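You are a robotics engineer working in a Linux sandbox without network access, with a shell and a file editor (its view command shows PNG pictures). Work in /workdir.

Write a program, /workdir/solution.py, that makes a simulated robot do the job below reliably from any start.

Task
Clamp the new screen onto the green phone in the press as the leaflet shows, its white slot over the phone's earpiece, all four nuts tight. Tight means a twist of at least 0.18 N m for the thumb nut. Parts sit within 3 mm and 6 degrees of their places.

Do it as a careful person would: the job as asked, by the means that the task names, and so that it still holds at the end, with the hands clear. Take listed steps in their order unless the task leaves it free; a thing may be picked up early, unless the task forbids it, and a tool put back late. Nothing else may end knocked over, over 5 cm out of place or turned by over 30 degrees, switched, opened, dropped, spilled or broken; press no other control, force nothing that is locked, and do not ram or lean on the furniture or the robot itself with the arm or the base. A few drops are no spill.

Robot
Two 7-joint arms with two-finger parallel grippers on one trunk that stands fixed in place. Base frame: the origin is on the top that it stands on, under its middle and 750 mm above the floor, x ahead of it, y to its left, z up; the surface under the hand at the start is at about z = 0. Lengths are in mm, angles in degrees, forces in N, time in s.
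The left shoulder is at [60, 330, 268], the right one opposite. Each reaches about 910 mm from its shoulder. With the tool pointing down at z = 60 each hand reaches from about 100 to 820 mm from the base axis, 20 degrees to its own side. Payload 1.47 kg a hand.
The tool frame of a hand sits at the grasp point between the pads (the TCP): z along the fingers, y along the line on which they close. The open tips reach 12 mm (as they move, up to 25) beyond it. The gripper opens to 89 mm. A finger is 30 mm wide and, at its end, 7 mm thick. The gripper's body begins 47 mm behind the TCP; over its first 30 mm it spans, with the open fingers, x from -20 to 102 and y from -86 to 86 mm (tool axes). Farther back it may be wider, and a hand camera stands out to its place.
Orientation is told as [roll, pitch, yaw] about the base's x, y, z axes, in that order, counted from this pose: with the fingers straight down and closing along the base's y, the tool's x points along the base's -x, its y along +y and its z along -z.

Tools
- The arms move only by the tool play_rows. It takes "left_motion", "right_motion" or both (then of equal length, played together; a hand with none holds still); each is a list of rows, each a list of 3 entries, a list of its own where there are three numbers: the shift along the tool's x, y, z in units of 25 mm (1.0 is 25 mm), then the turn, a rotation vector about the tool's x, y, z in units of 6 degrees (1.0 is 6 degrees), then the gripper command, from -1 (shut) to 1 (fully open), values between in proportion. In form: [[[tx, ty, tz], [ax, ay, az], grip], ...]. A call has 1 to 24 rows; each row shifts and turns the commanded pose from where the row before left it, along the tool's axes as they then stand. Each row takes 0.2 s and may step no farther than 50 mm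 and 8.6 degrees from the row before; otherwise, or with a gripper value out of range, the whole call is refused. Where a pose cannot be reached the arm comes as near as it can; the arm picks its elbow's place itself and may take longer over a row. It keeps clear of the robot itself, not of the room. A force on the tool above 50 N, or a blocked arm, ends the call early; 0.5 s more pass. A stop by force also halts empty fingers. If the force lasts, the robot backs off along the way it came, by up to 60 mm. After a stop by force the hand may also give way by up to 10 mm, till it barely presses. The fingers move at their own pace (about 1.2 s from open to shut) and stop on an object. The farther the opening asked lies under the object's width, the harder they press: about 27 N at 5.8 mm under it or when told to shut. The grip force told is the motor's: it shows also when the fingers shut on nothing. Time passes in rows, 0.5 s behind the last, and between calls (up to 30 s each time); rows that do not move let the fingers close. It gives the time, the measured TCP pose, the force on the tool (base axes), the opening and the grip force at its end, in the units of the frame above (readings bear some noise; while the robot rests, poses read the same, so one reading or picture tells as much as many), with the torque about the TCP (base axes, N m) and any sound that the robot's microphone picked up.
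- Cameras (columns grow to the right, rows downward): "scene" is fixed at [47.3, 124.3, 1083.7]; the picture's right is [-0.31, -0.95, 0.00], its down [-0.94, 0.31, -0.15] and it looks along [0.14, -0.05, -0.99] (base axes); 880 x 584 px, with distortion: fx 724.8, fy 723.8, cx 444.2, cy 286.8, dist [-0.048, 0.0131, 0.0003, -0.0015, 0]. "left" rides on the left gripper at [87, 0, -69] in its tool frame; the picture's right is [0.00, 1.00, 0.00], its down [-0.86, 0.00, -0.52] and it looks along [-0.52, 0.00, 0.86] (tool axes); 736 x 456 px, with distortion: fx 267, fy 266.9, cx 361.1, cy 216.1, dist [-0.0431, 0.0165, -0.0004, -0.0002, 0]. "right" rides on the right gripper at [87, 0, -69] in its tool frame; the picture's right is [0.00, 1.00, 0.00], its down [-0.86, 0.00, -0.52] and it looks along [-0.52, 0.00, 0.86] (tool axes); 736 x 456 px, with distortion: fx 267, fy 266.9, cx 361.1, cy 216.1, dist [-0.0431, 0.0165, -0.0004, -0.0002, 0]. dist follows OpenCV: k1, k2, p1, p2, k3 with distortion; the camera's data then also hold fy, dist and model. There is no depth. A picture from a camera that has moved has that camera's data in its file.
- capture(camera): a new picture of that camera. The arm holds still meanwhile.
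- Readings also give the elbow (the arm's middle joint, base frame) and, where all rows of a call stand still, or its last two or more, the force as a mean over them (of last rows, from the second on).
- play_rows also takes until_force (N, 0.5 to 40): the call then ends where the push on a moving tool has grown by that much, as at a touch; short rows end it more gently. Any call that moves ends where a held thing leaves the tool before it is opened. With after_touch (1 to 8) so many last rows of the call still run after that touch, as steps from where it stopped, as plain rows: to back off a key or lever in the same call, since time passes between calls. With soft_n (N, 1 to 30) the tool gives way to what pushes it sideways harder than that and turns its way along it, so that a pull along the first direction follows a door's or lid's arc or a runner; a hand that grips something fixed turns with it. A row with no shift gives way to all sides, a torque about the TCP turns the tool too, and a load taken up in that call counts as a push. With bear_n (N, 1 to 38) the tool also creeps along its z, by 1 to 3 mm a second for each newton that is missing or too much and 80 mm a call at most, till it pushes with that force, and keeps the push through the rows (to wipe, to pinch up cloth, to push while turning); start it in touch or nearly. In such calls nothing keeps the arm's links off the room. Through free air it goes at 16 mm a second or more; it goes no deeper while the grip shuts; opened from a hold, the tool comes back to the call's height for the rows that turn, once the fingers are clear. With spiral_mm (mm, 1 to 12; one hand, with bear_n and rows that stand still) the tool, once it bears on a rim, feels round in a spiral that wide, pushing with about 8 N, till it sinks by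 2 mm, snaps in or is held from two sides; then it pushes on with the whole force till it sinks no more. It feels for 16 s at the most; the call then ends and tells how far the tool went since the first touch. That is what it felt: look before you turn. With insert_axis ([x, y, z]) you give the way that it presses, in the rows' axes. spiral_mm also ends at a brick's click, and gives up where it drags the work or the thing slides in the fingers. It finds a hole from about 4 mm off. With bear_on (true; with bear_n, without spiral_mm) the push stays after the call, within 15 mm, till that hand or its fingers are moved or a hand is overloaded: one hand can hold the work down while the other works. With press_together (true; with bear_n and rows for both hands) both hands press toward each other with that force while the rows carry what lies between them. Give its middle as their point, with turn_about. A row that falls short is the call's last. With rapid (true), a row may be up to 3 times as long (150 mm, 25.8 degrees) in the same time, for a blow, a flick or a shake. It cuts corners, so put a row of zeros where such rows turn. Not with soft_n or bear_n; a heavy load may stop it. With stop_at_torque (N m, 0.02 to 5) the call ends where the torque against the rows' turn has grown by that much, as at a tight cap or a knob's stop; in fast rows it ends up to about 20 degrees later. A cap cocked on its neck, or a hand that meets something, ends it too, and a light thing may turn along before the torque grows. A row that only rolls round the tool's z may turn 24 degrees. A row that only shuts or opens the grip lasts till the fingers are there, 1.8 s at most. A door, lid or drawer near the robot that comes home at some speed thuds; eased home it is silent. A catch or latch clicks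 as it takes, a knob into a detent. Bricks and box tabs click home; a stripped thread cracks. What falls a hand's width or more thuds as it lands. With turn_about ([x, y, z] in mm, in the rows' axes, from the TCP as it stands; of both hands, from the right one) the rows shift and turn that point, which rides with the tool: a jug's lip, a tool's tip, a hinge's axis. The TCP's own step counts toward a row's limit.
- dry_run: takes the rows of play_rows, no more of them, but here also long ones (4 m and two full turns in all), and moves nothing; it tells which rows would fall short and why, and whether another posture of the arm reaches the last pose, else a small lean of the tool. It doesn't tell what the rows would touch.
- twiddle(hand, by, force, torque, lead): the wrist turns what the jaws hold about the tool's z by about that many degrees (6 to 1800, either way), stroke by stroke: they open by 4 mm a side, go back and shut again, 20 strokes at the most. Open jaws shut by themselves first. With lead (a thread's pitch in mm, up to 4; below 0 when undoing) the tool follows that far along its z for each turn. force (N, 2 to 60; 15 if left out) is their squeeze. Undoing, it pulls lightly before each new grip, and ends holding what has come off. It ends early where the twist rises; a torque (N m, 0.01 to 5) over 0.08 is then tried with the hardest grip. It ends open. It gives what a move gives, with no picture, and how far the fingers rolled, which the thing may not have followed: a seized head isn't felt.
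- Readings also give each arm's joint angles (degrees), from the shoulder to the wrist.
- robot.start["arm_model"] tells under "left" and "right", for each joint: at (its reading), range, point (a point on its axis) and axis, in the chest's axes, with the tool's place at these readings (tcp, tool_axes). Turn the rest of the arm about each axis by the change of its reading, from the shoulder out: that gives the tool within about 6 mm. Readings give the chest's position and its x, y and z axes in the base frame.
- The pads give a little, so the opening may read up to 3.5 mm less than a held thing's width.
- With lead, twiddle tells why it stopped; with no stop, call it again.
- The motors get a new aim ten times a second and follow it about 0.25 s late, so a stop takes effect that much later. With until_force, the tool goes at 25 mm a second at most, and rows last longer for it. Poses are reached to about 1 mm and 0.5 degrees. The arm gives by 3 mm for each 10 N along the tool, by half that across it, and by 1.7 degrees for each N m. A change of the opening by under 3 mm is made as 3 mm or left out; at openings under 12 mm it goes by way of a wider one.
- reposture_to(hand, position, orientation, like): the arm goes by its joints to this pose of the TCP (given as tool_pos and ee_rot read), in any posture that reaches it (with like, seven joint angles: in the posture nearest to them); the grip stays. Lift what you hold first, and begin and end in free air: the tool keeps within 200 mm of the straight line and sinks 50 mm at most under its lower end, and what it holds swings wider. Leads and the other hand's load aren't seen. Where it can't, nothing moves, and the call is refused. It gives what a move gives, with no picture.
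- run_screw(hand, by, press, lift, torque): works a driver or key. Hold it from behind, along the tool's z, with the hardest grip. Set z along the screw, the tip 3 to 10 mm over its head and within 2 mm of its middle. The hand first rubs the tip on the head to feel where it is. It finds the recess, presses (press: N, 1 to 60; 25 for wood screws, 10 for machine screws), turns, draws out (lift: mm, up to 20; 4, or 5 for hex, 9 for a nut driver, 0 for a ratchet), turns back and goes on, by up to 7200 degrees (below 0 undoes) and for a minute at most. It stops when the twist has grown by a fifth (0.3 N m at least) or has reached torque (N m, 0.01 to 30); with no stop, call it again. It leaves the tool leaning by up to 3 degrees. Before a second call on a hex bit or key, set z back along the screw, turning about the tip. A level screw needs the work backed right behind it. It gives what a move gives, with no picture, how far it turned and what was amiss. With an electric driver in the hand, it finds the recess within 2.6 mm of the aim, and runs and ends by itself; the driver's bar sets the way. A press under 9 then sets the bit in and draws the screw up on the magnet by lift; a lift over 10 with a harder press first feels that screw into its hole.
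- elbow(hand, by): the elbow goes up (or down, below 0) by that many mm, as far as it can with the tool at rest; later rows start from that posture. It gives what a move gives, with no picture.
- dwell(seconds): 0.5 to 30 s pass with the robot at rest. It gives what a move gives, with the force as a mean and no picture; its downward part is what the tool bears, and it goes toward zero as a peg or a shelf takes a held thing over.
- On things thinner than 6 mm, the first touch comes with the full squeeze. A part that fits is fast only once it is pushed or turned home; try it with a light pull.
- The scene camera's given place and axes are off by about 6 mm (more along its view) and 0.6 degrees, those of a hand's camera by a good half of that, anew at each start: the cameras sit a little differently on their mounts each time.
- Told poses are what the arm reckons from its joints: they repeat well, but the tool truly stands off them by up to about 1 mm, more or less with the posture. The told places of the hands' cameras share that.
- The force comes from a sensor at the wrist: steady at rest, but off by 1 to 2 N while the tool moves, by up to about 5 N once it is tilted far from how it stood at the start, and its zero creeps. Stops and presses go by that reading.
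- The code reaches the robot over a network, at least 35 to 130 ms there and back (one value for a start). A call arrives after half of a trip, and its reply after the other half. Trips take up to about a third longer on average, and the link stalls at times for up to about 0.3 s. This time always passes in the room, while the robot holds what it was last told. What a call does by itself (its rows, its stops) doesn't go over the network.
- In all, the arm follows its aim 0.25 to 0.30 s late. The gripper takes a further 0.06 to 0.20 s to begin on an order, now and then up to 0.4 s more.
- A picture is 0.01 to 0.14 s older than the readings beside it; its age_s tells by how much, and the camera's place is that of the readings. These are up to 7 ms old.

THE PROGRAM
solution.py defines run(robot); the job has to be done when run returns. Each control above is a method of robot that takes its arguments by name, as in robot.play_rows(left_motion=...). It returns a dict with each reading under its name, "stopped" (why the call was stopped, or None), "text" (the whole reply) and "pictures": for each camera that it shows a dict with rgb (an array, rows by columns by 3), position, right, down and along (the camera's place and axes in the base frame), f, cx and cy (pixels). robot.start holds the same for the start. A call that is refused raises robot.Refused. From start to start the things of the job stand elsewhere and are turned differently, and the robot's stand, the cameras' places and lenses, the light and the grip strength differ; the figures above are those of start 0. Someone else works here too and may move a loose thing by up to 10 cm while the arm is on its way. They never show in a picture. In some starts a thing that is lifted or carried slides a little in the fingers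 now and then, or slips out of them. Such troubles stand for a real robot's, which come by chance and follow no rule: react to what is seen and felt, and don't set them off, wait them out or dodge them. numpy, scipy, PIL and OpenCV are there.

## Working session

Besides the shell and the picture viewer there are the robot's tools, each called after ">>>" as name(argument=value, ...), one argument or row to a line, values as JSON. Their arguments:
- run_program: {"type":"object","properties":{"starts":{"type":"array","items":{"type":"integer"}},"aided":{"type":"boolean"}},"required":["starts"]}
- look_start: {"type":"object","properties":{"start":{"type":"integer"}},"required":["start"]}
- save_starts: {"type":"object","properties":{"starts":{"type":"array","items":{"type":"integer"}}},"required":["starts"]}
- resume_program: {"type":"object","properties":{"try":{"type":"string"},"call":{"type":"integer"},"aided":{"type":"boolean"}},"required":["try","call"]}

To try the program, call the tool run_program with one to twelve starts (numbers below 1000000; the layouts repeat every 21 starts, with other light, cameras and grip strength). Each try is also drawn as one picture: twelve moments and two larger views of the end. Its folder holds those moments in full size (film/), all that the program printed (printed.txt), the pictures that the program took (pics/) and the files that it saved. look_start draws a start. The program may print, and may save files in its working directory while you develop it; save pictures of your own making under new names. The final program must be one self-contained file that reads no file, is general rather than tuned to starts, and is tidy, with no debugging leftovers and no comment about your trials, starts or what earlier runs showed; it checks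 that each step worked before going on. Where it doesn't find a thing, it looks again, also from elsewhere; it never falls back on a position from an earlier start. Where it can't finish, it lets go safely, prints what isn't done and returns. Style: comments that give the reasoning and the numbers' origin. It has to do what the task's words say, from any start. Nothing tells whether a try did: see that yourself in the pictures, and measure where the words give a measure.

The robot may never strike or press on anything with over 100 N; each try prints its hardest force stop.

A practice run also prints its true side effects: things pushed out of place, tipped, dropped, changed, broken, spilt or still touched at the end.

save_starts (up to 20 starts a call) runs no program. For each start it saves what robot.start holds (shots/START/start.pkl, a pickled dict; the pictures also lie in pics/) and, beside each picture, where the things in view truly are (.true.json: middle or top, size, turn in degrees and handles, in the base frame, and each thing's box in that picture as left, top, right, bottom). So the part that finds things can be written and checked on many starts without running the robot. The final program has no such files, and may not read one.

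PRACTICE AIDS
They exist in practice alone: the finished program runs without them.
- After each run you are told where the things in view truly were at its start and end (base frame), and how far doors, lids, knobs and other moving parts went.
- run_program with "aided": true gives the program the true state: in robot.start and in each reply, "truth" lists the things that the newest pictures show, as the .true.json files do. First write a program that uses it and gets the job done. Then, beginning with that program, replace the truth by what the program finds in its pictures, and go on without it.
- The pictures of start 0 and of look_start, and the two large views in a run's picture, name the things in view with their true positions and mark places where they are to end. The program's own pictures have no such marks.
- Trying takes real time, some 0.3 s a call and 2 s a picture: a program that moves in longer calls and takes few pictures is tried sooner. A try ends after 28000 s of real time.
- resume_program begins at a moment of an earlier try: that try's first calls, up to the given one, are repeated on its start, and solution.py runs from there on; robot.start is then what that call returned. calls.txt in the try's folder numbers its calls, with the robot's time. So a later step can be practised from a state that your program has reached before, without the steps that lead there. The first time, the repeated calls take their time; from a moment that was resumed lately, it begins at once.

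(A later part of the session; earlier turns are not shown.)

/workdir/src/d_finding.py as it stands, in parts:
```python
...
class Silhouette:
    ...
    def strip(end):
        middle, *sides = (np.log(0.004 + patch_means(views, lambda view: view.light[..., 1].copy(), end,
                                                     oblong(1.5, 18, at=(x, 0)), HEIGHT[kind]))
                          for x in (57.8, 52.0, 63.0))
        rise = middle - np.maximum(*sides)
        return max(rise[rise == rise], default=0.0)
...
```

```bash
cd /workdir; python3 - <<'E'
import glob,re,numpy as np,collections
H=collections.defaultdict(list);big=[]
for f in sorted(glob.glob('/workdir/runs/02[57]_start*/notes.txt')):
    kind=None
    for l in open(f):
        w=l.split()
        if len(w)>2 and w[1]=='PLAN': kind=w[2]
        if len(w)>2 and w[1]=='held':
            v=np.array(re.findall(r'-?[\d.]+',l)[1:],float);H[kind].append(v)
            if abs(v[:3]).max()>0.9 or abs(v[3:6]).max()>1.5 or v[6]<0.5: big.append((f[14:26],kind,l.strip()))
for k,v in H.items():
    v=np.array(v);print(k,len(v),'med',np.median(v,0).round(2),'mad',(1.48*np.median(abs(v-np.median(v,0)),0)).round(2))
for b in big[:40]: print(*b)
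E
```

```text
stop 155 med [ 0.25  0.02 -0.18  0.09 -0.01  0.02  0.83] mad [0.33 0.12 0.27 0.31 0.4  0.24 0.07]
pad 31 med [-0.06  0.11  0.18  0.15  0.17 -0.07  0.61] mad [0.16 0.1  0.22 0.16 0.49 0.12 0.06]
phone 37 med [ 0.08 -0.01 -0.24  0.04  0.03  0.01  0.82] mad [0.18 0.1  0.38 0.21 0.18 0.09 0.1 ]
screen 28 med [ 0.26  0.08 -0.57  0.03 -0.15  0.06  0.76] mad [0.1  0.28 0.58 0.14 0.24 0.09 0.11]
plate 29 med [-0.04 -0.02  0.17 -0.06  0.13  0.01  0.7 ] mad [0.21 0.24 0.78 0.27 0.34 0.06 0.07]
bar 64 med [ 0.02  0.04  0.    0.06 -0.12  0.01  0.84] mad [0.21 0.1  0.42 0.11 0.3  0.09 0.07]
washer 108 med [-0.31 -0.01  0.02  0.02  0.32  0.    0.72] mad [0.38 0.15 0.12 0.18 0.42 0.   0.06]
nut 87 med [-0.08  0.04  0.    0.02  0.23  0.    0.93] mad [0.3  0.1  0.18 0.21 0.55 0.   0.06]
025_start105 stop 136 held [1.1 0.10 -0.74 0.52 -0.11 0.24] 0.82
025_start105 phone 182 held [0.29 0.18 -0.98 0.23 -0.33 0.18] 0.71
025_start105 phone 200 held [0.34 -0.32 -1.1 0.32 0.43 0.04] 0.74
025_start105 phone 202 held [0.34 -0.30 -1.0 0.32 0.47 0.06] 0.75
025_start105 screen 221 held [0.23 0.55 -1.1 0.15 -0.31 0.17] 0.86
025_start105 screen 223 held [0.29 0.43 -1.3 0.10 -0.23 0.13] 0.84
025_start106 pad 226 held [-0.26 0.11 0.09 0.22 0.45 -0.11] 0.42
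025_start106 phone 245 held [1.0 -0.29 -0.73 -0.13 0.12 -0.07] 0.92
025_start106 phone 247 held [1.0 -0.28 -0.75 -0.06 0.13 -0.05] 0.93
025_start106 screen 266 held [0.41 0.12 -0.45 -0.63 0.07 -0.23] 0.37
025_start106 bar 335 held [-0.79 -0.00 1.1 -0.07 0.76 -0.01] 0.78
025_start116 screen 179 held [1.5 0.11 -0.31 0.05 -0.46 -0.03] 0.82
025_start116 screen 181 held [1.5 0.21 -0.54 -0.03 -0.31 0.09] 0.72
025_start121 plate 250 held [-0.97 0.03 0.47 -0.08 0.13 0.01] 0.77
027_start131 pad 172 held [0.26 -0.38 0.79 -0.30 -0.56 -0.33] 0.48
027_start131 pad 174 held [0.92 -0.06 0.69 0.12 -0.86 -0.50] 0.57
027_start132 stop 113 held [1.3 0.23 -0.93 0.79 -1.2 -0.58] 0.72
027_start132 phone 205 held [0.14 -0.06 1.9 0.74 -1.5 0.47] 0.58
027_start132 plate 325 held [0.01 -0.27 0.12 -0.48 -0.09 -0.01] 0.39
027_start132 bar 381 held [0.63 0.02 1.5 -0.03 0.11 -0.11] 0.80
027_start132 bar 383 held [0.61 0.05 1.6 0.07 0.09 -0.11] 0.82
027_start133 screen 200 held [0.21 0.30 -0.98 0.05 -0.19 0.09] 0.86
027_start133 screen 202 held [0.28 0.25 -0.95 0.02 -0.25 0.11] 0.85
027_start134 stop 141 held [0.82 0.06 -0.92 0.09 -0.79 -0.53] 0.76
027_start134 pad 178 held [-0.15 0.11 0.15 0.08 0.46 -0.09] 0.44
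027_start134 pad 180 held [-0.03 0.08 0.20 0.10 0.40 -0.13] 0.44
027_start136 washer 322 held [-0.96 0.09 -0.13 0.12 1.3 -0.01] 0.65
027_start138 stop 58 held [0.32 0.13 0.94 -0.05 1.9 0.14] 0.96
027_start138 phone 195 held [0.65 -0.07 -1.1 0.04 -0.23 -0.35] 0.78
027_start138 screen 240 held [0.67 -0.52 -1.5 -0.04 -0.11 -0.08] 0.80
027_start138 screen 242 held [0.57 -0.24 -1.00 0.30 -0.50 0.08] 0.69
027_start138 plate 268 held [0.04 0.58 -1.3 -0.17 0.51 0.12] 0.79
027_start138 plate 270 held [0.04 0.65 -1.3 -0.07 0.52 0.10] 0.79
027_start138 bar 287 held [0.70 0.01 -1.2 0.30 -0.47 0.09] 0.97
027_start138 bar 289 held [0.73 -0.01 -1.1 0.26 -0.52 0.08] 0.96
027_start138 bar 307 held [0.72 0.14 -0.92 0.32 -0.42 -0.16] 0.96
027_start138 washer 326 held [-0.34 -0.09 -0.91 0.03 -0.72 -0.01] 0.78
027_start138 washer 471 held [0.48 -0.15 0.03 -0.05 -0.75 -0.00] 0.35
027_start138 washer 473 held [0.51 -0.21 0.04 -0.10 -0.72 -0.00] 0.35
027_start138 nut 575 held [0.94 -0.05 -0.38 0.22 -1.3 0.00] 0.89
```

```bash
cd /workdir && wc -l src/*.py && cat src/a_geometry.py src/b_shapes.py src/c_vision.py
```

```text
  116 src/a_geometry.py
  171 src/b_shapes.py
  232 src/c_vision.py
  260 src/d_finding.py
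  145 src/e_room.py
  267 src/f_arms.py
  211 src/g_plans.py
  169 src/h_bench.py
   77 src/i_planner.py
  156 src/j_errand.py
  104 src/k_job.py
 1908 total
import collections
import contextlib
import functools
import itertools

import cv2
import numpy as np
from scipy import ndimage
from scipy.spatial import ConvexHull
from scipy.spatial.transform import Rotation


# --------------------------------------------------------------------------------------
# Poses: 4 x 4 matrices, in mm; angles are in degrees throughout.
# --------------------------------------------------------------------------------------

def frame(position=(0, 0, 0), axes=None):
    pose = np.eye(4)
    pose[:3, 3] = position
    if axes is not None:
        pose[:3, :3] = axes
    return pose


def shift(x=0.0, y=0.0, z=0.0):
    return frame((x, y, z))


def twist(motion):
    """A pose from six numbers: a shift and a rotation vector."""
    return frame(motion[:3], cv2.Rodrigues(np.radians(np.array(motion[3:], float)))[0])


def untwist(pose):
    return np.r_[pose[:3, 3], Rotation.from_matrix(pose[:3, :3]).as_rotvec(degrees=True)]


def turn(x=0.0, y=0.0, z=0.0):
    return twist((0, 0, 0, x, y, z))


def upright(x, y, yaw=0.0, z=0.0):
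    return twist((x, y, z, 0, 0, yaw))


def inverse(pose):
    return np.linalg.inv(pose)


def apply(pose, points):
    return np.asarray(points, float) @ pose[:3, :3].T + pose[:3, 3]


def place_of(pose):
    return pose[:3, 3]


def yaw_of(pose):
    return np.degrees(np.arctan2(pose[1, 0], pose[0, 0]))


def lean_of(pose):
    """How far a pose's z axis is from the vertical, up or down."""
    return np.degrees(np.arccos(min(1.0, abs(pose[2, 2]))))


def wrap(angle, period=360.0):
    return (angle + period / 2) % period - period / 2


def norm(vectors):
    return np.linalg.norm(vectors, axis=-1)


def unit(vectors):
    return vectors / np.maximum(norm(vectors), 1e-9)[..., None]


def apart(a, b):
    """The distance and the angle between two poses."""
    step = untwist(inverse(a) @ b)
    return norm(step[:3]), norm(step[3:])


def blend(a, b, share):
    return a @ twist(share * untwist(inverse(a) @ b))


def raised(pose, by):
    return shift(z=by) @ pose


def at_least(pose, z):
    return raised(pose, max(z - pose[2, 3], 0))


def backed(tool, by):
    """A tool's pose drawn back along its fingers."""
    return tool @ shift(z=-by)


def ramp(value, zero, one):
    """A soft threshold: 0 at `zero` and beyond, 1 at `one` and beyond."""
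    return np.clip((value - zero) / (one - zero), 0, 1)


# The tool with its fingers straight down, from which the robot counts its orientation.
DOWN = turn(y=180)


def tool_pose(position, roll_pitch_yaw):
    return frame(position, Rotation.from_euler('xyz', roll_pitch_yaw, degrees=True).as_matrix()) @ DOWN


def roll_pitch_yaw(pose):
    return Rotation.from_matrix((pose @ DOWN)[:3, :3]).as_euler('xyz', degrees=True)


# --------------------------------------------------------------------------------------
# Shapes. All sizes were measured in close pictures of the kit and of the hand.
# --------------------------------------------------------------------------------------

def oblong(length, width, radius=0.0, at=(0, 0)):
    """The outline of a rectangle with rounded corners, anticlockwise."""
    points = []
    for k, (sx, sy) in enumerate(((1, 1), (-1, 1), (-1, -1), (1, -1))):
        for angle in np.radians(90 * k + np.linspace(0, 90, 4 if radius else 1)):
            points.append((sx * (length / 2 - radius) + radius * np.cos(angle),
                           sy * (width / 2 - radius) + radius * np.sin(angle)))
    return np.array(points) + at


def disc(diameter, at=(0, 0), sides=24):
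    """A polygon whose sides, where edges are sampled, touch the circle."""
    angles = np.arange(sides) * 2 * np.pi / sides
    return diameter / 2 / np.cos(np.pi / sides) * np.c_[np.cos(angles), np.sin(angles)] + at


def at_height(outline, z):
    return np.c_[outline, np.full(len(outline), float(z))]


def prism(outline, low, high):
    return np.r_[at_height(outline, low), at_height(outline, high)]


class Shape:
    """Convex solids, which hide and obstruct, and samples of the edges that pictures show.

    An edge sample is a point, the edge's direction, the normals of the two faces that meet
    there, and 1 if the edge is sharp or 0 if it shows only as an outline.
    """

    def __init__(self, spacing=4.0):
        self.spacing = spacing
        self.corners, self.planes = [], []
        self.edges = np.zeros((0, 13))

    def solid(self, corners):
        self.corners.append(corners)
        self.planes.append(np.unique(ConvexHull(corners).equations.round(6), axis=0))
        return self

    def edge(self, a, b, normal1, normal2, sharp=1):
        # Long edges are sampled more thinly, so that short ones keep their say in a fit.
        count = int(np.clip(round(norm(b - a) / self.spacing), 1, 14))
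        points = a + (b - a) * ((np.arange(count) + 0.5) / count)[:, None]
        rest = np.r_[unit(b - a), normal1, normal2, sharp]
        self.edges = np.r_[self.edges, np.c_[points, np.tile(rest, (count, 1))]]

    def walls(self, *levels):
        """The edges of an upright body that is given as (outline, z) from its foot up."""
        rings = [at_height(outline, z) for outline, z in levels]
        count = len(rings[0])
        sides = [unit(np.cross(np.roll(a, -1, 0) - a, b - a)) for a, b in zip(rings, rings[1:])]
        faces = [np.tile((0, 0, -1), (count, 1))] + sides + [np.tile((0, 0, 1), (count, 1))]
        for k, ring in enumerate(rings):
            for i in range(count):
                j = (i + 1) % count
                if faces[k][i] @ faces[k + 1][i] < 0.99:
                    self.edge(ring[i], ring[j], faces[k][i], faces[k + 1][i])
                if k and ring[0, 2] - rings[k - 1][0, 2] > 3:
                    self.edge(rings[k - 1][j], ring[j], faces[k][i], faces[k][j],
                              faces[k][i] @ faces[k][j] < 0.5)
        return self

    def body(self, *levels):
        return self.solid(np.concatenate([at_height(*level) for level in levels])).walls(*levels)

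    def block(self, outline, low, high):
        return self.body((outline, low), (outline, high))

    def mark(self, outline, z, facing=1):
        """The rim of a hole or of a patch on a face that looks up (or down)."""
        rim = at_height(outline, z)
        for a, b in zip(rim, np.roll(rim, -1, 0)):
            self.edge(a, b, (0, 0, facing), (0, 0, facing))
        return self

    def hides(self, eye, points):
        """Which of the points lie in or behind a solid, seen from `eye` (all in own axes)."""
        hidden = np.zeros(len(points), bool)
        for planes in self.planes:
            # Shrunk by 0.3 mm, so that a solid doesn't hide the edges on its own faces.
            start = planes[:, :3] @ eye + planes[:, 3] + 0.3
            rate = (points - eye) @ planes[:, :3].T
            rate[abs(rate) < 1e-9] = 1e-9
            enter = np.where(rate < 0, -start / rate, 0).max(1)
            leave = np.where(rate > 0, -start / rate, 1).min(1)
            hidden |= np.maximum(enter, 0) < np.minimum(leave, 1)
        return hidden


BASE_TOP, PEG_TOP, STUD_TOP = 14.0, 27.0, 64.0
CORNERS = ((1, 1), (-1, 1), (-1, -1), (1, -1))
PEGS = np.array(CORNERS) * (75.5, 40.5)
STUDS = np.array(CORNERS) * (40.0, 48.0)


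def press_shape():
    shape = Shape().block(oblong(190, 130, 6), 0, BASE_TOP)
    for peg, stud in zip(PEGS, STUDS):
        shape.body((oblong(8, 8, at=peg), BASE_TOP), (oblong(8, 8, at=peg), PEG_TOP - 2),
                   (oblong(6, 6, at=peg), PEG_TOP))
        shape.body((disc(7.5, stud, 12), BASE_TOP), (disc(7.5, stud, 12), STUD_TOP - 2),
                   (disc(6, stud, 12), STUD_TOP))
    return shape


def stop_shape():
    """A square socket at the origin; its arms reach along -x and -y and are chamfered inside."""
    def outline(inner):
        return np.array([(8, 8), (-8, 8), (-8, 1), (-24, 1), (-24, inner), (inner, inner),
                         (inner, -24), (1, -24), (1, -8), (8, -8)], float)
    shape = Shape(2.5).walls((outline(-8), 0), (outline(-8), 16.6), (outline(-5.6), 19))
    for block in (oblong(16, 16), oblong(25, 9, at=(-11.5, -3.5)), oblong(9, 25, at=(-3.5, -11.5))):
        shape.solid(np.r_[prism(block, 0, 16.6), at_height(np.where(block == -8, -5.6, block), 19)])
    return shape.mark(oblong(8.4, 8.4), 19).mark(oblong(8.4, 8.4), 0, -1)


def holed(shape, diameter, height, places=((0, 0),)):
    for at in places:
        shape.mark(disc(diameter, at, 16), height).mark(disc(diameter, at, 16), 0, -1)
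    return shape


PANEL, BATTERY = oblong(104, 54, at=(-7.7, 0)), oblong(24, 14, at=(-31.7, 0))
EARPIECE, SLOT = oblong(5, 18, at=(57.7, 0)), oblong(3.2, 18, at=(57.8, 0))
SHAPES = {
    'press': press_shape(),
    'stop': stop_shape(),
    'pad': Shape().block(oblong(132, 62, 4), 0, 6),
    'phone': Shape().block(oblong(134, 64, 7), 0, 8).mark(PANEL, 6.5).mark(BATTERY, 6.5).mark(EARPIECE, 6.5),
    'screen': Shape().block(oblong(131, 61, 6), 0, 2).mark(SLOT, 2),
    'plate': Shape().block(oblong(132, 62, 4), 0, 10),
    'bar': holed(Shape().block(oblong(124, 24), 0, 12), 10, 12, ((48, 0), (-48, 0))),
    'washer': holed(Shape().block(disc(20), 0, 4), 9, 4),
    'nut': holed(Shape().block(disc(16), 0, 6).block(disc(28), 6, 16), 8.8, 16),
}

OPEN = 89.0


def tip_reach(opening):
    """How far the tips stand beyond the TCP: the fingers swing on links of 55 mm."""
    return np.sqrt(55 ** 2 - ((opening - 17.9) / 2) ** 2) - 29.6


def finger_sections(opening):
    """A finger's sections from its tip up, as (half width, inner y, outer y, z) at both ends."""
    y, z = opening / 2, tip_reach(opening)
    return (((15, y, y + 7.5, z), (15, y, y + 7.5, z - 7)),
            ((15, y, y + 14, z - 7), (15, y, y + 17, z - 42)),
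            ((19, y, y + 17, z - 42), (19, y, y + 36, z - 62)),
            ((19, y, y + 36, z - 62), (19, min(y, 20), y + 42, -77)))


@functools.lru_cache(maxsize=None)
def hand_shape(opening, margin=1.5):
    """What of the hand its own camera sees, grown by a margin, in the tool frame."""
    shape = Shape().solid(prism(oblong(66 + 2 * margin, 120), -140, margin - 47))
    for side in (1, -1):
        for section in finger_sections(opening):
            shape.solid(np.array([(sx * (half + margin), side * y, z + grow * margin)
                                  for (half, inner, outer, z), grow in zip(section, (1, -1))
                                  for sx in (1, -1) for y in (inner - margin, outer + margin)]))
    return shape


# --------------------------------------------------------------------------------------
# Pictures, and fitting shapes to their edges.
# --------------------------------------------------------------------------------------

# A hand's camera in the tool frame, as the robot's readings give it.
CAMERA = frame((87, 0, -70), np.array([(0, 1, 0), (-0.8560, 0, -0.5170), (-0.5170, 0, 0.8560)]).T)


class Mount:
    """What is learnt of a hand's camera: how it sits, how the arm stands off, how it sees the wood."""

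    def __init__(self):
        self.camera, self.arm = np.eye(4), np.eye(4)
        self.known = False
        self.wood = None


class View:
    """A picture of a hand's camera."""

    def __init__(self, picture, mount, opening):
        self.rgb = picture['rgb']
        axes = np.array([picture['right'], picture['down'], picture['along']]).T
        self.told = frame(picture['position'], Rotation.from_matrix(axes).as_matrix())
        self.mount, self.opening = mount, opening
        self.focal = np.array([picture['f'], picture.get('fy', picture['f'])])
        self.centre = np.array([picture['cx'], picture['cy']])
        self.distortion = picture.get('dist', (0, 0, 0, 0, 0))
        # Blur mixes light, not pixel values: only in linear light does an edge stay in its place.
        self.light = cv2.GaussianBlur((self.rgb.astype(np.float32) / 255) ** 2.2, (0, 0), 0.6)
        self.cache = {}

    @property
    def pose(self):
        return self.mount.arm @ self.told @ self.mount.camera

    @property
    def tool(self):
        return self.mount.arm @ self.told @ inverse(CAMERA)

    @property
    def hand(self):
        """The hand as a thing that hides others; widely, while the camera's place on it is unsure."""
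        return hand_shape(round(self.opening), 1.5 if self.mount.known else 6.0), self.tool

    def pixels(self, points, camera=None):
        """Where points of the base frame show; those behind the camera fall far outside."""
        camera = self.pose if camera is None else camera
        seen = (points - camera[:3, 3]) @ camera[:3, :3]
        depth = np.maximum(seen[..., 2], 1e-3)
        x, y = seen[..., 0] / depth, seen[..., 1] / depth
        k1, k2, p1, p2, k3 = self.distortion
        r = np.minimum(x * x + y * y, 4.0)
        radial = 1 + r * (k1 + r * (k2 + r * k3))
        bent = np.stack([x * radial + 2 * p1 * x * y + p2 * (r + 2 * x * x),
                         y * radial + p1 * (r + 2 * y * y) + 2 * p2 * x * y], -1)
        return np.clip(self.centre + self.focal * bent, -1e4, 1e4)

    def within(self, pixels, margin=4):
        size = np.array(self.rgb.shape[1::-1])
        return ((pixels > margin) & (pixels < size - 1 - margin)).all(-1)

    def cover(self, things):
        """A picture that is 1 where the things, each a (shape, pose), stand."""
        mask = np.zeros(self.rgb.shape[:2], np.uint8)
        camera = self.pose
        for shape, pose in things:
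            for corners in shape.corners:
                # Filled with points, as the lens bends long edges and parts may lie behind it.
                pairs = corners[:, None] + (corners - corners[:, None]) * np.linspace(0, 0.5, 5)[:, None, None, None]
                points = apply(pose, (pairs if len(corners) <= 8 else corners).reshape(-1, 3))
                points = points[(points - place_of(camera)) @ camera[:3, 2] > 10]
                if len(points):
                    fill(mask, self.pixels(points, camera))
        return mask

    @property
    def open_view(self):
        """1 where the picture isn't taken up by the hand."""
        if self.cache.get('known') != self.mount.known:
            self.cache.update(known=self.mount.known, open=1 - self.cover([self.hand]).astype(np.float32))
        return self.cache['open']

    @property
    def tints(self):
        """Red over green, blue over green and brightness, as logarithms: shade changes only the last."""
        red, green, blue = cv2.split(np.log(self.light + 0.004))
        return np.dstack([red - green, blue - green, (red + green + blue) / 3])

    def colour(self, name):
        """How much each pixel looks like that stuff, from 0 to 1."""
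        if name not in self.cache:
            self.cache.update(colours(*cv2.split(self.tints - self.mount.wood)))
        return self.cache[name]


def colours(red, blue, bright):
    """Sorts tints that are taken relative to the table's wood, which undoes a camera's colour cast.

    As (red, blue) the stuffs lie at: yellow plastic and brass (0, -1.4), the pad (1.5, 0), the bars
    (-2, 1.9), the press (-0.85, 0.8), and all that is white, grey or black (-0.45, 0.6). The
    thresholds run about midway between them. Brass that glares drifts to (-0.55, 0), and the wood's
    grain runs out to (0.18, -0.32).
    """
    grain = np.clip((0.18 * red - 0.32 * blue) / 0.135, -0.3, 1)
    wood = ramp(np.hypot(red - 0.18 * grain, blue + 0.32 * grain), 0.32, 0.18)
    # Light and dark are judged against the wood nearby, since the lighting is uneven.
    bright = bright - cv2.blur(wood * bright, (101, 101)) / (cv2.blur(wood, (101, 101)) + 0.05)
    grey = ramp(np.hypot(red + 0.55, blue - 0.7), 0.6, 0.4)
    teal = grey * ramp(red, -0.55, -0.7) * ramp(bright, -2.0, -1.4)
    orange = ramp(red, 0.35, 0.55) * ramp(red, 1.3, 1.1) * ramp(blue, 0.0, -0.2)
    found = {
        'wood': wood,
        'yellow': ramp(-blue - 1.2 * np.clip(red, -0.55, 0), 0.42, 0.75) * ramp(red, 0.9, 0.6),
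        'red': ramp(red, 0.8, 1.15) * ramp(blue, -0.6, -0.35),
        'blue': ramp(blue, 1.1, 1.45),
        'teal': teal,
        'orange': orange,
        'dark': grey * ramp(bright, -1.0, -1.6),
        'light': grey * ramp(bright, -1.5, -0.9),
        'white': grey * ramp(red, -0.7, -0.55) * ramp(bright, -0.5, 0.2),
        'grey': np.maximum(grey, orange),
    }
    return {name: share.astype(np.float32) for name, share in found.items()}


def fill(mask, pixels):
    cv2.fillConvexPoly(mask, cv2.convexHull((16 * pixels).round().astype(np.int32)), 1, shift=4)


def sample(image, pixels, outside=0.0, smooth=cv2.INTER_LINEAR):
    """The image's values at an array of pixel places of two dimensions."""
    return cv2.remap(image, pixels.astype(np.float32), None, smooth,
                     borderMode=cv2.BORDER_CONSTANT, borderValue=(outside,) * 4)


def hidden_by(things, eye, points):
    hidden = np.zeros(len(points), bool)
    for shape, pose in things:
        back = inverse(pose)
        hidden |= shape.hides(apply(back, eye), apply(back, points))
    return hidden


class Sight:
    """The edges of one shape that one view shows, and where the picture has them."""

    def __init__(self, view, shape, pose, others=()):
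        self.view = view
        eye = place_of(view.pose)
        own_eye = apply(inverse(pose), eye)
        edges = shape.edges
        toward = unit(own_eye - edges[:, :3])
        facing1, facing2 = (toward * edges[:, 6:9]).sum(1), (toward * edges[:, 9:12]).sum(1)
        shows = ((facing1 > 0) != (facing2 > 0)) | ((edges[:, 12] > 0) & (np.maximum(facing1, facing2) > 0))
        self.outline = ((facing1 > 0) != (facing2 > 0))[shows]
        edges = edges[shows]
        points = apply(pose, edges[:, :3])
        clear = ~shape.hides(own_eye, edges[:, :3]) | (edges[:, 6:9] == edges[:, 9:12]).all(1)
        total = clear.sum()
        clear &= view.within(view.pixels(points)) & ~hidden_by([view.hand, *others], eye, points)
        self.share = clear.sum() / max(total, 1)
        self.points, self.ways, self.outline = edges[clear, :3], edges[clear, 3:6], self.outline[clear]
        self.weight = np.zeros(len(self.points))

    def seek(self, pose, camera, reach):
        """Finds each sample's edge in the picture, at most `reach` pixels across from it."""
        view = self.view
        pixels = view.pixels(apply(pose, self.points), camera)
        along = unit(view.pixels(apply(pose, self.points + 0.1 * self.ways), camera) - pixels)
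        self.across = along[:, ::-1] * (-1, 1)
        steps = np.arange(-reach - 1, reach + 1.01, 0.5)
        lines = pixels[:, None] + self.across[:, None] * steps[:, None]
        profile = sum(sample(view.light, lines + k * along[:, None], smooth=cv2.INTER_CUBIC) for k in (-1, 0, 1)) / 3
        # The step in the light, relative to the light there: about 1 for a plain edge.
        slope = norm(profile[:, 2:] - profile[:, :-2]) * 4 / (abs(profile.mean((1, 2)))[:, None] + 0.006) ** 0.75
        before, here, after, steps = slope[:, :-2], slope[:, 1:-1], slope[:, 2:], steps[2:-2]
        merit = np.where((here >= before) & (here > after), here * np.exp(-(steps / reach) ** 2), 0)
        best = np.arange(len(merit)), merit.argmax(1)
        bend = np.minimum(before[best] - 2 * here[best] + after[best], -1e-6)
        offset = steps[best[1]] + 0.25 * (before[best] - after[best]) / bend
        strength = np.where(merit[best] > 0, here[best], 0)
        self.weight = np.where(strength > 0.3, np.minimum(strength / 1.5, 1), 0)
        self.found = pixels + self.across * np.clip(offset, -reach, reach)[:, None]

    def misses(self, pose, camera):
        return ((self.view.pixels(apply(pose, self.points), camera) - self.found) * self.across).sum(1)


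def adjust(sights, poses, spread, reaches):
    """Finds the numbers x for which the shapes' edges lie best on the pictures' edges.

    poses(x) gives a (shape's pose, camera's pose) for each sight. `spread` is how far each
    number is expected to be from zero; zero holds it. The search narrows through `reaches`.
    """
    spread = np.array(spread, float)
    x, free = np.zeros(len(spread)), np.flatnonzero(spread)
    used = [k for k, sight in enumerate(sights) if len(sight.points)]

    def misses(x):
        pairs = poses(x)
        return np.concatenate([sights[k].misses(*pairs[k]) for k in used])

    for reach in reaches if used else ():
        pairs = poses(x)
        for k in used:
            sights[k].seek(*pairs[k], reach)
        trust = np.concatenate([sights[k].weight for k in used]) ** 2
        miss = misses(x)
        slopes = np.array([(misses(x + 0.01 * np.eye(len(x))[i]) - miss) / 0.01 for i in free]).T
        step = np.zeros(len(free))
        for _ in range(5):
            # Cauchy weights shed the samples that found another edge. A sample counts as good to a
            # pixel only, because neighbouring samples share their errors.
            weight = trust / (1 + ((miss + slopes @ step) / (reach / 4)) ** 2)
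            prior = spread[free] ** -2.0
            step = -np.linalg.solve(slopes.T @ (slopes * weight[:, None]) + np.diag(prior),
                                    slopes.T @ (weight * miss) + prior * x[free])
        x[free] += step
    return x


def agreement(sights, pose):
    """The share of the edges in view that the pictures have within a pixel of their place."""
    hits = []
    for sight in sights:
        if len(sight.points):
            sight.seek(pose, None, 2.0)
            hits.append((sight.weight > 0) & (abs(sight.misses(pose, None)) < 0.9))
    return np.concatenate(hits).mean() if hits else 0.0
```

```bash
cd /workdir && cat src/d_finding.py src/e_room.py
```

```text
# --------------------------------------------------------------------------------------
# Finding parts: colour gives places, silhouettes give the rough pose, edges the fine one.
# --------------------------------------------------------------------------------------

COLOUR = {'press': 'teal', 'stop': 'yellow', 'pad': 'red', 'phone': 'grey', 'screen': 'grey',
          'plate': 'grey', 'bar': 'blue', 'washer': 'white', 'nut': 'yellow'}
HEIGHT = {kind: max(corners[:, 2].max() for corners in shape.corners) for kind, shape in SHAPES.items()}
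# The screen lies on a stand and the washers on a rail, unless they have fallen; all else lies on the table.
LEVELS = {'screen': (12.0, 0.0), 'washer': (10.0, 0.0)}
# The part of the table that the arms reach, as (x from, x to, y from, y to).
TABLE = (-40.0, 660.0, -680.0, 780.0)


def grid(box, step, z=0.0):
    x, y = np.meshgrid(np.arange(box[0], box[1], step), np.arange(box[2], box[3], step), indexing='ij')
    return np.dstack([x, y, np.full(x.shape, z)])


def learn_wood(mount, views):
    """Most of the table in front of the robot is bare, so the median tint there is the wood's."""
    points = grid((0, 470, -450, 550), 10)
    tints = []
    for view in views:
        pixels = view.pixels(points)
        tints.append(sample(view.tints, pixels)[sample(view.open_view, pixels) > 0.99])
    mount.wood = np.median(np.concatenate(tints), 0).astype(np.float32)


def top_view(views, names, box, step, z):
    """The colours on the plane z as seen from above. Near and steep views count most; glare, the
    arms and all that is far off the plane show elsewhere in each view and are outvoted."""
    points = grid(box, step, z)
    total, sums = 1e-12, dict.fromkeys(names, 0.0)
    for view in views:
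        pixels, ray = view.pixels(points), place_of(view.pose) - points
        weight = sample(view.open_view, pixels) * (ray[..., 2] / norm(ray)) ** 2 / norm(ray) ** 2
        total = total + weight
        for name in names:
            sums[name] = sums[name] + weight * sample(view.colour(name), pixels)
    return {name: (sums[name] / total).astype(np.float32) for name in names}


def spots(image, wood, box, step, size, count, rim=6.0):
    """The best places, as (merit, x, y, yaw), for a patch of that size with wood round it.

    The size is a length and a width, or a diameter.
    """
    half = int((np.hypot(*np.resize(size, 2)) / 2 + rim) / step) + 2
    x, y = np.mgrid[-half:half + 1, -half:half + 1] * step
    yaws = range(0, 180, 5) if len(size) == 2 else (0,)
    merits = []
    for yaw in np.radians(yaws):
        along, across = x * np.cos(yaw) + y * np.sin(yaw), y * np.cos(yaw) - x * np.sin(yaw)
        out = (np.maximum(abs(along) - size[0] / 2, abs(across) - size[1] / 2) if len(size) == 2
               else np.hypot(x, y) - size[0] / 2)
        inside, around = out < -1, (out > 1.5) & (out < 1.5 + rim)
        # Other things round it count half as much against it as its own colour does.
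        merits.append(cv2.filter2D(image, -1, inside / inside.sum())
                      - cv2.filter2D((image + 1 - wood) / 2, -1, around / around.sum()))
    best, which = np.max(merits, 0), np.argmax(merits, 0)
    peaks = np.argwhere((best == ndimage.maximum_filter(best, int(1.5 * min(size) / step))) & (best > 0.25))
    found = [(best[i, j], box[0] + i * step, box[2] + j * step, yaws[which[i, j]]) for i, j in peaks]
    return sorted(found, reverse=True)[:count]


class Silhouette:
    """Tells for many poses of a part how well its outline covers its colour in one view."""

    def __init__(self, view, kind, pose, others=(), room=20.0):
        self.view, self.camera, self.shape = view, view.pose, SHAPES[kind]
        self.corners = np.concatenate(self.shape.corners)
        self.cuts = np.cumsum([len(corners) for corners in self.shape.corners])[:-1]
        near = apply(pose, self.corners)[:, None] + room * np.r_[np.eye(3), -np.eye(3)]
        pixels = view.pixels(near).reshape(-1, 2)
        self.origin, far = pixels.min(0).clip(-300, 1000), pixels.max(0).clip(-300, 1000)
        # Some 100 pixels across are enough for a rough pose, and keep the search quick.
        self.step = max(0.7, (far - self.origin).max() / 110)
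        patch = self.origin + grid((0, far[1] - self.origin[1] + 1, 0, far[0] - self.origin[0] + 1),
                                   self.step)[..., 1::-1]
        shown = view.open_view * (1 - view.cover(others)) if others else view.open_view
        self.shown = sample(shown, patch)
        self.votes = self.shown * (2 * sample(view.colour(COLOUR[kind]), patch) - 1)
        self.area = max(self.mask(pose).sum(), 1)

    def mask(self, pose):
        mask = np.zeros(self.votes.shape, np.uint8)
        pixels = (self.view.pixels(apply(pose, self.corners), self.camera) - self.origin) / self.step
        for piece in np.split(pixels, self.cuts):
            fill(mask, piece)
        return mask

    def merit(self, pose):
        return self.votes[self.mask(pose) > 0].sum() / self.area

    def match(self, pose):
        """The share of the part's colour inside its outline less that just outside: 1 at best."""
        mask = self.mask(pose)
        around = cv2.dilate(mask, np.ones((7, 7), np.uint8)) > cv2.dilate(mask, np.ones((3, 3), np.uint8))
        inside, outside = (self.votes[where].sum() / max(self.shown[where].sum(), 1) for where in (mask > 0, around))
        return (inside - outside) / 2


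def climb(merit, pose, steps, halvings=3):
    """Improves a pose by trying the given steps (each a twist, in its own axes) to and fro."""
    best, steps = merit(pose), np.array(steps, float)
    for _ in range(halvings):
        for _ in range(8):
            before = best
            for step in np.r_[steps, -steps]:
                value = merit(pose @ twist(step))
                if value > best:
                    best, pose = value, pose @ twist(step)
            if best == before:
                break
        steps = steps / 2
    return best, pose


def best_views(views, pose, count=4):
    """The views that show a place nearest and most from above."""
    point = place_of(pose)
    showing = [view for view in views if sample(view.open_view, view.pixels(point)[None, None])[0, 0] > 0.5]
    return sorted(showing, key=lambda view: norm(place_of(view.pose) - point))[:count]


def fit_edges(kind, pose, views, others=(), spread=(3, 3, 0, 0, 0, 4), reaches=(3, 2, 1.5, 1.5)):
    """The pose near the given one that the edges ask for, and how well they agree with it."""
    sights = [Sight(view, SHAPES[kind], pose, others) for view in views]
    x = adjust(sights, lambda x: [(pose @ twist(x), None)] * len(sights), spread, reaches)
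    return pose @ twist(x), agreement(sights, pose @ twist(x))


def fit_lying(kind, pose, views, others=(), any_yaw=False):
    """Fits a part that lies level near `pose`; gives its pose and a grade from 0 to 1."""
    views = best_views(views, pose)
    if not views:
        return pose, 0.0
    outlines = [Silhouette(view, kind, pose, others) for view in views]

    def merit(pose):
        return sum(outline.merit(pose) for outline in outlines)

    middle = shift(-5, -5) if kind == 'stop' else np.eye(4)
    seeds = [pose]
    if any_yaw and kind == 'stop':
        seeds = sorted((pose @ turn(z=yaw) @ inverse(middle) for yaw in range(0, 360, 20)), key=merit)[-4:]
    steps = [(3, 0, 0, 0, 0, 0), (0, 3, 0, 0, 0, 0)]
    if kind not in ('nut', 'washer'):
        steps.append((0, 0, 0, 0, 0, 10 if kind == 'stop' else 3))
    pose = max((climb(merit, seed, steps) for seed in seeds), key=lambda pair: pair[0])[1]
    if kind in ('phone', 'screen') and heading(kind, pose, views) < 0:
        pose = pose @ turn(z=180)
    # Until the cameras are calibrated, their pictures disagree by more than edges can bridge.
    pose, edges = fit_edges(kind, pose, views, others) if views[0].mount.known else (pose, 1.0)
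    colour = np.mean([outline.match(pose) for outline in outlines])
    return pose, max(colour, 0) ** 2 * edges


def patch_means(views, image, pose, outline, z):
    """The mean of image(view) over the middle of an oblong on a part, for each view that shows it."""
    spread = np.linspace(0.2, 0.8, 5)
    low, high = outline.min(0), outline.max(0)
    points = apply(pose, at_height(low + (high - low) * list(itertools.product(spread, spread)), z))
    means = []
    for view in views:
        pixels = view.pixels(points)[None]
        shown = sample(view.open_view, pixels)
        means.append((sample(image(view), pixels) * shown).sum() / shown.sum() if shown.mean() > 0.6 else np.nan)
    return np.array(means)


def face_match(kind, pose, views):
    """How much the upper face looks like that kind's, from 0 to 1."""
    def share(name, outline, pick=np.median):
        means = patch_means(views, lambda view: view.colour(name), pose, outline, HEIGHT[kind])
        return pick(means[means >= 0]) if (means >= 0).any() else 0.0

    if kind == 'phone':
        return max(share('orange', BATTERY), share('dark', oblong(4, 50, at=(49.5, 0)))) * share('light', PANEL)
    if kind == 'plate':
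        return min(share('light', oblong(16, 50, at=(x, 0))) for x in (-56, -32, 0, 32, 56)) ** 2
    # Glass glares in some views, but not in all.
    return share('dark', oblong(100, 50), max)


def heading(kind, pose, views):
    """Above 0 if the phone's earpiece or the screen's slot is at the pose's +x end, below 0 if not.

    Both are pale strips on black: the number is by how much such a strip stands out from both of
    its sides at this end rather than at the other, as a logarithm of the light.
    """
    def strip(end):
        middle, *sides = (np.log(0.004 + patch_means(views, lambda view: view.light[..., 1].copy(), end,
                                                     oblong(1.5, 18, at=(x, 0)), HEIGHT[kind]))
                          for x in (57.8, 52.0, 63.0))
        rise = middle - np.maximum(*sides)
        return max(rise[rise == rise], default=0.0)
    return max(strip(pose), 0) - max(strip(pose @ turn(z=180)), 0)


SIZES = {'teal': (190, 130), 'red': (132, 62), 'grey': (132, 62), 'blue': (124, 24), 'yellow': (27,), 'white': (20,)}


def candidates(kinds, views, box=TABLE, others=(), step=2.0):
    """All places in the box that look like one of these kinds, as (grade, kind, pose), best first."""
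    names = {COLOUR[kind] for kind in kinds}
    top = top_view(views, names | {'wood'}, box, step, 9.0)
    found = []
    for name in names:
        for _, x, y, yaw in spots(top[name], top['wood'], box, step, SIZES[name], 12 if len(SIZES[name]) == 1 else 6):
            rivals = []
            for kind, level in ((kind, level) for kind in COLOUR if COLOUR[kind] == name for level in LEVELS.get(kind, (0,))):
                pose, grade = fit_lying(kind, upright(x, y, yaw, level), views, others, True)
                if name == 'grey':
                    grade *= face_match(kind, pose, best_views(views, pose))
                rivals.append((grade, kind, pose))
            found.append(max(rivals, key=lambda rival: rival[0]))
    return sorted((entry for entry in found if entry[1] in kinds), key=lambda entry: -entry[0])


def choose(found, wanted, standing=(), least=0.15):
    """The best candidates, as many of each kind as `wanted` says, and none on another or on a standing thing."""
    chosen = []
    for grade, kind, pose in sorted(found, key=lambda entry: entry[1] != 'press'):
        above = place_of(pose)[None] * (1, 1, 0)
        if (grade > least and sum(kind == taken for taken, _ in chosen) < wanted[kind] and not hidden_by(
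                [*standing, *((SHAPES[k], p) for k, p in chosen)], above[0] + (0, 0, 500), above + (0, 0, 0.5)).any()):
            chosen.append((kind, pose))
    return chosen


def calibrate(mounts, views, things, reaches):
    """Fits the cameras' mounts and the places of things, each a (kind, pose), to all views at once.

    The spreads are those of the robot's description: a camera sits some mm and a third of a
    degree off its told place, more along its view, and an arm stands off by up to a millimetre.
    """
    sights = [(k, Sight(view, SHAPES[kind], pose)) for k, (kind, pose) in enumerate(things)
              for view in views if view.within(view.pixels(place_of(pose)))]
    sights = [(k, sight) for k, sight in sights if sight.share > 0.6]
    first = 9 * len(mounts)

    def state(x):
        return ({mount: (mount.arm @ shift(*x[9 * i + 6:9 * i + 9]), mount.camera @ twist(x[9 * i:9 * i + 6]))
                 for i, mount in enumerate(mounts)},
                [pose @ upright(*x[first + 3 * k:first + 3 * k + 3]) for k, (_, pose) in enumerate(things)])

    def poses(x):
        fitted, places = state(x)
        cameras = {view: fitted[view.mount][0] @ view.told @ fitted[view.mount][1] for view in views}
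        return [(places[k], cameras[sight.view]) for k, sight in sights]

    spread = [4, 4, 7, 0.5, 0.5, 0.5, 0.7, 0.7, 0.7] * len(mounts) + [5, 5, 5] * len(things)
    fitted, places = state(adjust([sight for _, sight in sights], poses, spread, reaches))
    for mount in mounts:
        mount.arm, mount.camera = fitted[mount]
        mount.known = True
    return [(kind, pose) for (kind, _), pose in zip(things, places)]


# --------------------------------------------------------------------------------------
# The room that is free: a map of heights over the table.
# --------------------------------------------------------------------------------------

CELL = 2.0
CELLS = grid(TABLE, CELL)
# What can't be seen over counts as this tall: the leaflet's top, the tallest thing within reach.
TALL = 265.0
# The camera mast, measured in the pictures: a round foot and a pole. Between them a plate points
# ahead and overhangs the table; a map can't hold that, so it is kept as a box, grown by 5 mm.
MAST = (Shape().solid(prism(disc(98), 0, 90)).solid(prism(oblong(70, 32, at=(-22, 0)), 0, TALL))
        .solid(prism(oblong(190, 52, at=(-18, 2)), 0, 0.1)))
OVERHANG = np.array([(-118, -29, 85), (82, 33, 110)])
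# An arm's foot: a thin flange under a column.
FOOT = Shape().solid(prism(disc(128), 0, 14)).solid(prism(disc(96), 0, TALL))


def cells_of(points):
    return (points[..., :2] - (TABLE[0], TABLE[2])) / CELL


def stamp(heights, things):
    """A copy of the map with the things, each a (shape, pose), standing on it."""
    heights = heights.copy()
    for shape, pose in things:
        for corners in shape.corners:
            points, mask = apply(pose, corners), np.zeros(heights.shape, np.uint8)
            fill(mask, cells_of(points)[:, ::-1])
            np.maximum(heights, mask * np.float32(points[:, 2].max()), out=heights)
    return heights


def carve(views, things):
    """The heights of whatever else stands on the table, the things being known.

    A point is free if views see bare wood or a known thing through it. This errs on the tall side.
    """
    clear = []
    for view in views:
        bare = np.maximum(view.colour('wood') > 0.8, cv2.dilate(view.cover(things), np.ones((7, 7))))
        # Small patches don't count: print and shiny metal can have the wood's colour too.
        clear.append(view.open_view * cv2.morphologyEx(bare, cv2.MORPH_OPEN, np.ones((11, 11))))
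    levels = (2, 20, 32, 46, 62, 80, 100, 125, 155, 190, 225, TALL)
    heights, solid = np.zeros(CELLS.shape[:2], np.float32), True
    for low, high in zip(levels, levels[1:]):
        votes = sum(sample(image, view.pixels(CELLS + (0, 0, low))) for view, image in zip(views, clear))
        solid = solid & (votes < (0.9 if low == levels[0] else 1.9))
        heights[solid] = high
    return heights


def lean_leaflets(heights):
    """Cuts the leaflets down to their true shape: from a long straight foot they lean back at 60 degrees."""
    x = CELLS[:, 0, 0]
    deep = ndimage.minimum_filter1d(heights > 0, 40, axis=0, origin=-20) & (x > 400)[:, None]
    front = np.where(deep.any(0), x[deep.argmax(0)], 0)
    usual = ndimage.median_filter(front, 101)
    runs, count = ndimage.label((abs(front - usual) <= 6) & (front > 410))
    for run in range(1, count + 1):
        columns = np.flatnonzero(runs == run)
        if len(columns) * CELL > 100:
            span = slice(max(columns[0] - 8, 0), columns[-1] + 9)
            foot = front[columns].min()
            heights[x >= foot, span] = np.minimum(8 + np.tan(np.radians(60)) * (x[x >= foot, None] - foot), TALL)
    return heights


def open_ends(heights):
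    """Where the wood ends along a straight line right across the map, the table ends. A hand may
    reach out over that edge, though nothing can be laid down there."""
    taken = (heights[30:280] > 0).mean(0)
    for side in (1, -1):
        for column in np.flatnonzero((taken[::side][3:] > 0.97) & (taken[::side][:-3] < 0.3)) + 3:
            beyond = heights[:, ::side][:, column - 3:column + 45]
            beyond[beyond == TALL] = 0.1
    return heights


def widen(heights, by):
    size = 2 * int(np.ceil(by / CELL)) + 1
    return cv2.dilate(heights, cv2.getStructuringElement(cv2.MORPH_ELLIPSE, (size, size)))


def lattice(xs, ys, zs):
    return np.array(list(itertools.product(xs, ys, zs)), float)


@functools.lru_cache(maxsize=None)
def hand_points(opening):
    """Points on the fingers' ends, and on the rest of the hand and the wrist, in the tool frame."""
    tips, rest = [], []
    for k, (low, high) in enumerate(finger_sections(opening)):
        for share in (0, 0.5):
            half, inner, outer, z = np.add(low, share * np.subtract(high, low))
            ys = np.linspace(inner, outer, 3 if k < 2 else 4)
            (tips if k < 2 else rest).append(lattice(np.linspace(-half, half, 7 if k < 2 else 3), np.r_[ys, -ys], [z]))
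    rest.append(lattice(np.linspace(-36, 36, 5), np.linspace(-52, 52, 7), (-47, -100, -150)))
    rest.append(lattice(np.linspace(50, 104, 4), (-22, 0, 22), (-50, -95)))
    rest += [at_height(disc(84, sides=12), z) for z in (-190, -230, -270)]
    return np.concatenate(tips), np.concatenate(rest)


def underside(kind):
    """Points on a part, near enough to each other that no stud on the widened map gets between them."""
    corners = np.concatenate(SHAPES[kind].corners)
    low, high = corners.min(0), corners.max(0)
    return lattice(*(np.linspace(a, b, int((b - a) / 18) + 2) for a, b in zip(low, high)))


# From this far behind a grasp the camera sees all of a part between the fingers.
HOVER = 75.0


class Room:
    """Tells how far a hand is from what stands on the table."""

    def __init__(self, heights):
        self.bare, self.near, self.wide = heights, widen(heights, 3), widen(heights, 10)

    def headroom(self, heights, points, poses, duck=False):
        """For each pose, how far the points stay above the map; below 0 they are in something.

        Only a hand that ducks may be under the overhang: any other has to be free to go straight up.
        """
        places = points @ np.swapaxes(poses[:, :3, :3], 1, 2) + poses[:, None, :3, 3]
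        cells = np.clip(cells_of(places).round().astype(int), 0, np.array(heights.shape) - 1)
        covered = ((places > OVERHANG[0]) & (places < OVERHANG[1]))[..., :3 if duck else 2].all(-1)
        return (places[..., 2] - np.maximum(heights[cells[..., 0], cells[..., 1]], covered * OVERHANG[1, 2])).min(1)

    def fits(self, poses, width, play, tight=False):
        """Whether a hand can come along its fingers to these poses and close on that width from so much
        play on each side: the fingers closely, the rest with room."""
        (tips, rest), (closing, _) = hand_points(round(width + 2 * play)), hand_points(round(width + play))
        free = np.ones(len(poses), bool)
        for back in np.linspace(0, HOVER, 6):
            way, duck = backed(poses[free], back), back < HOVER
            free[free] = ((self.headroom(self.bare if tight else self.near, np.r_[tips, closing], way, duck) > -0.5)
                          & (self.headroom(self.near if tight else self.wide, rest, way, duck) > 4))
        return free

    def clearance(self, poses, opening, load=np.zeros((0, 3)), closely=False):
        """The headroom of a travelling hand, with the points of its load."""
        return self.headroom(self.bare if closely else self.wide, np.concatenate([*hand_points(round(opening)), load]), poses)
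```

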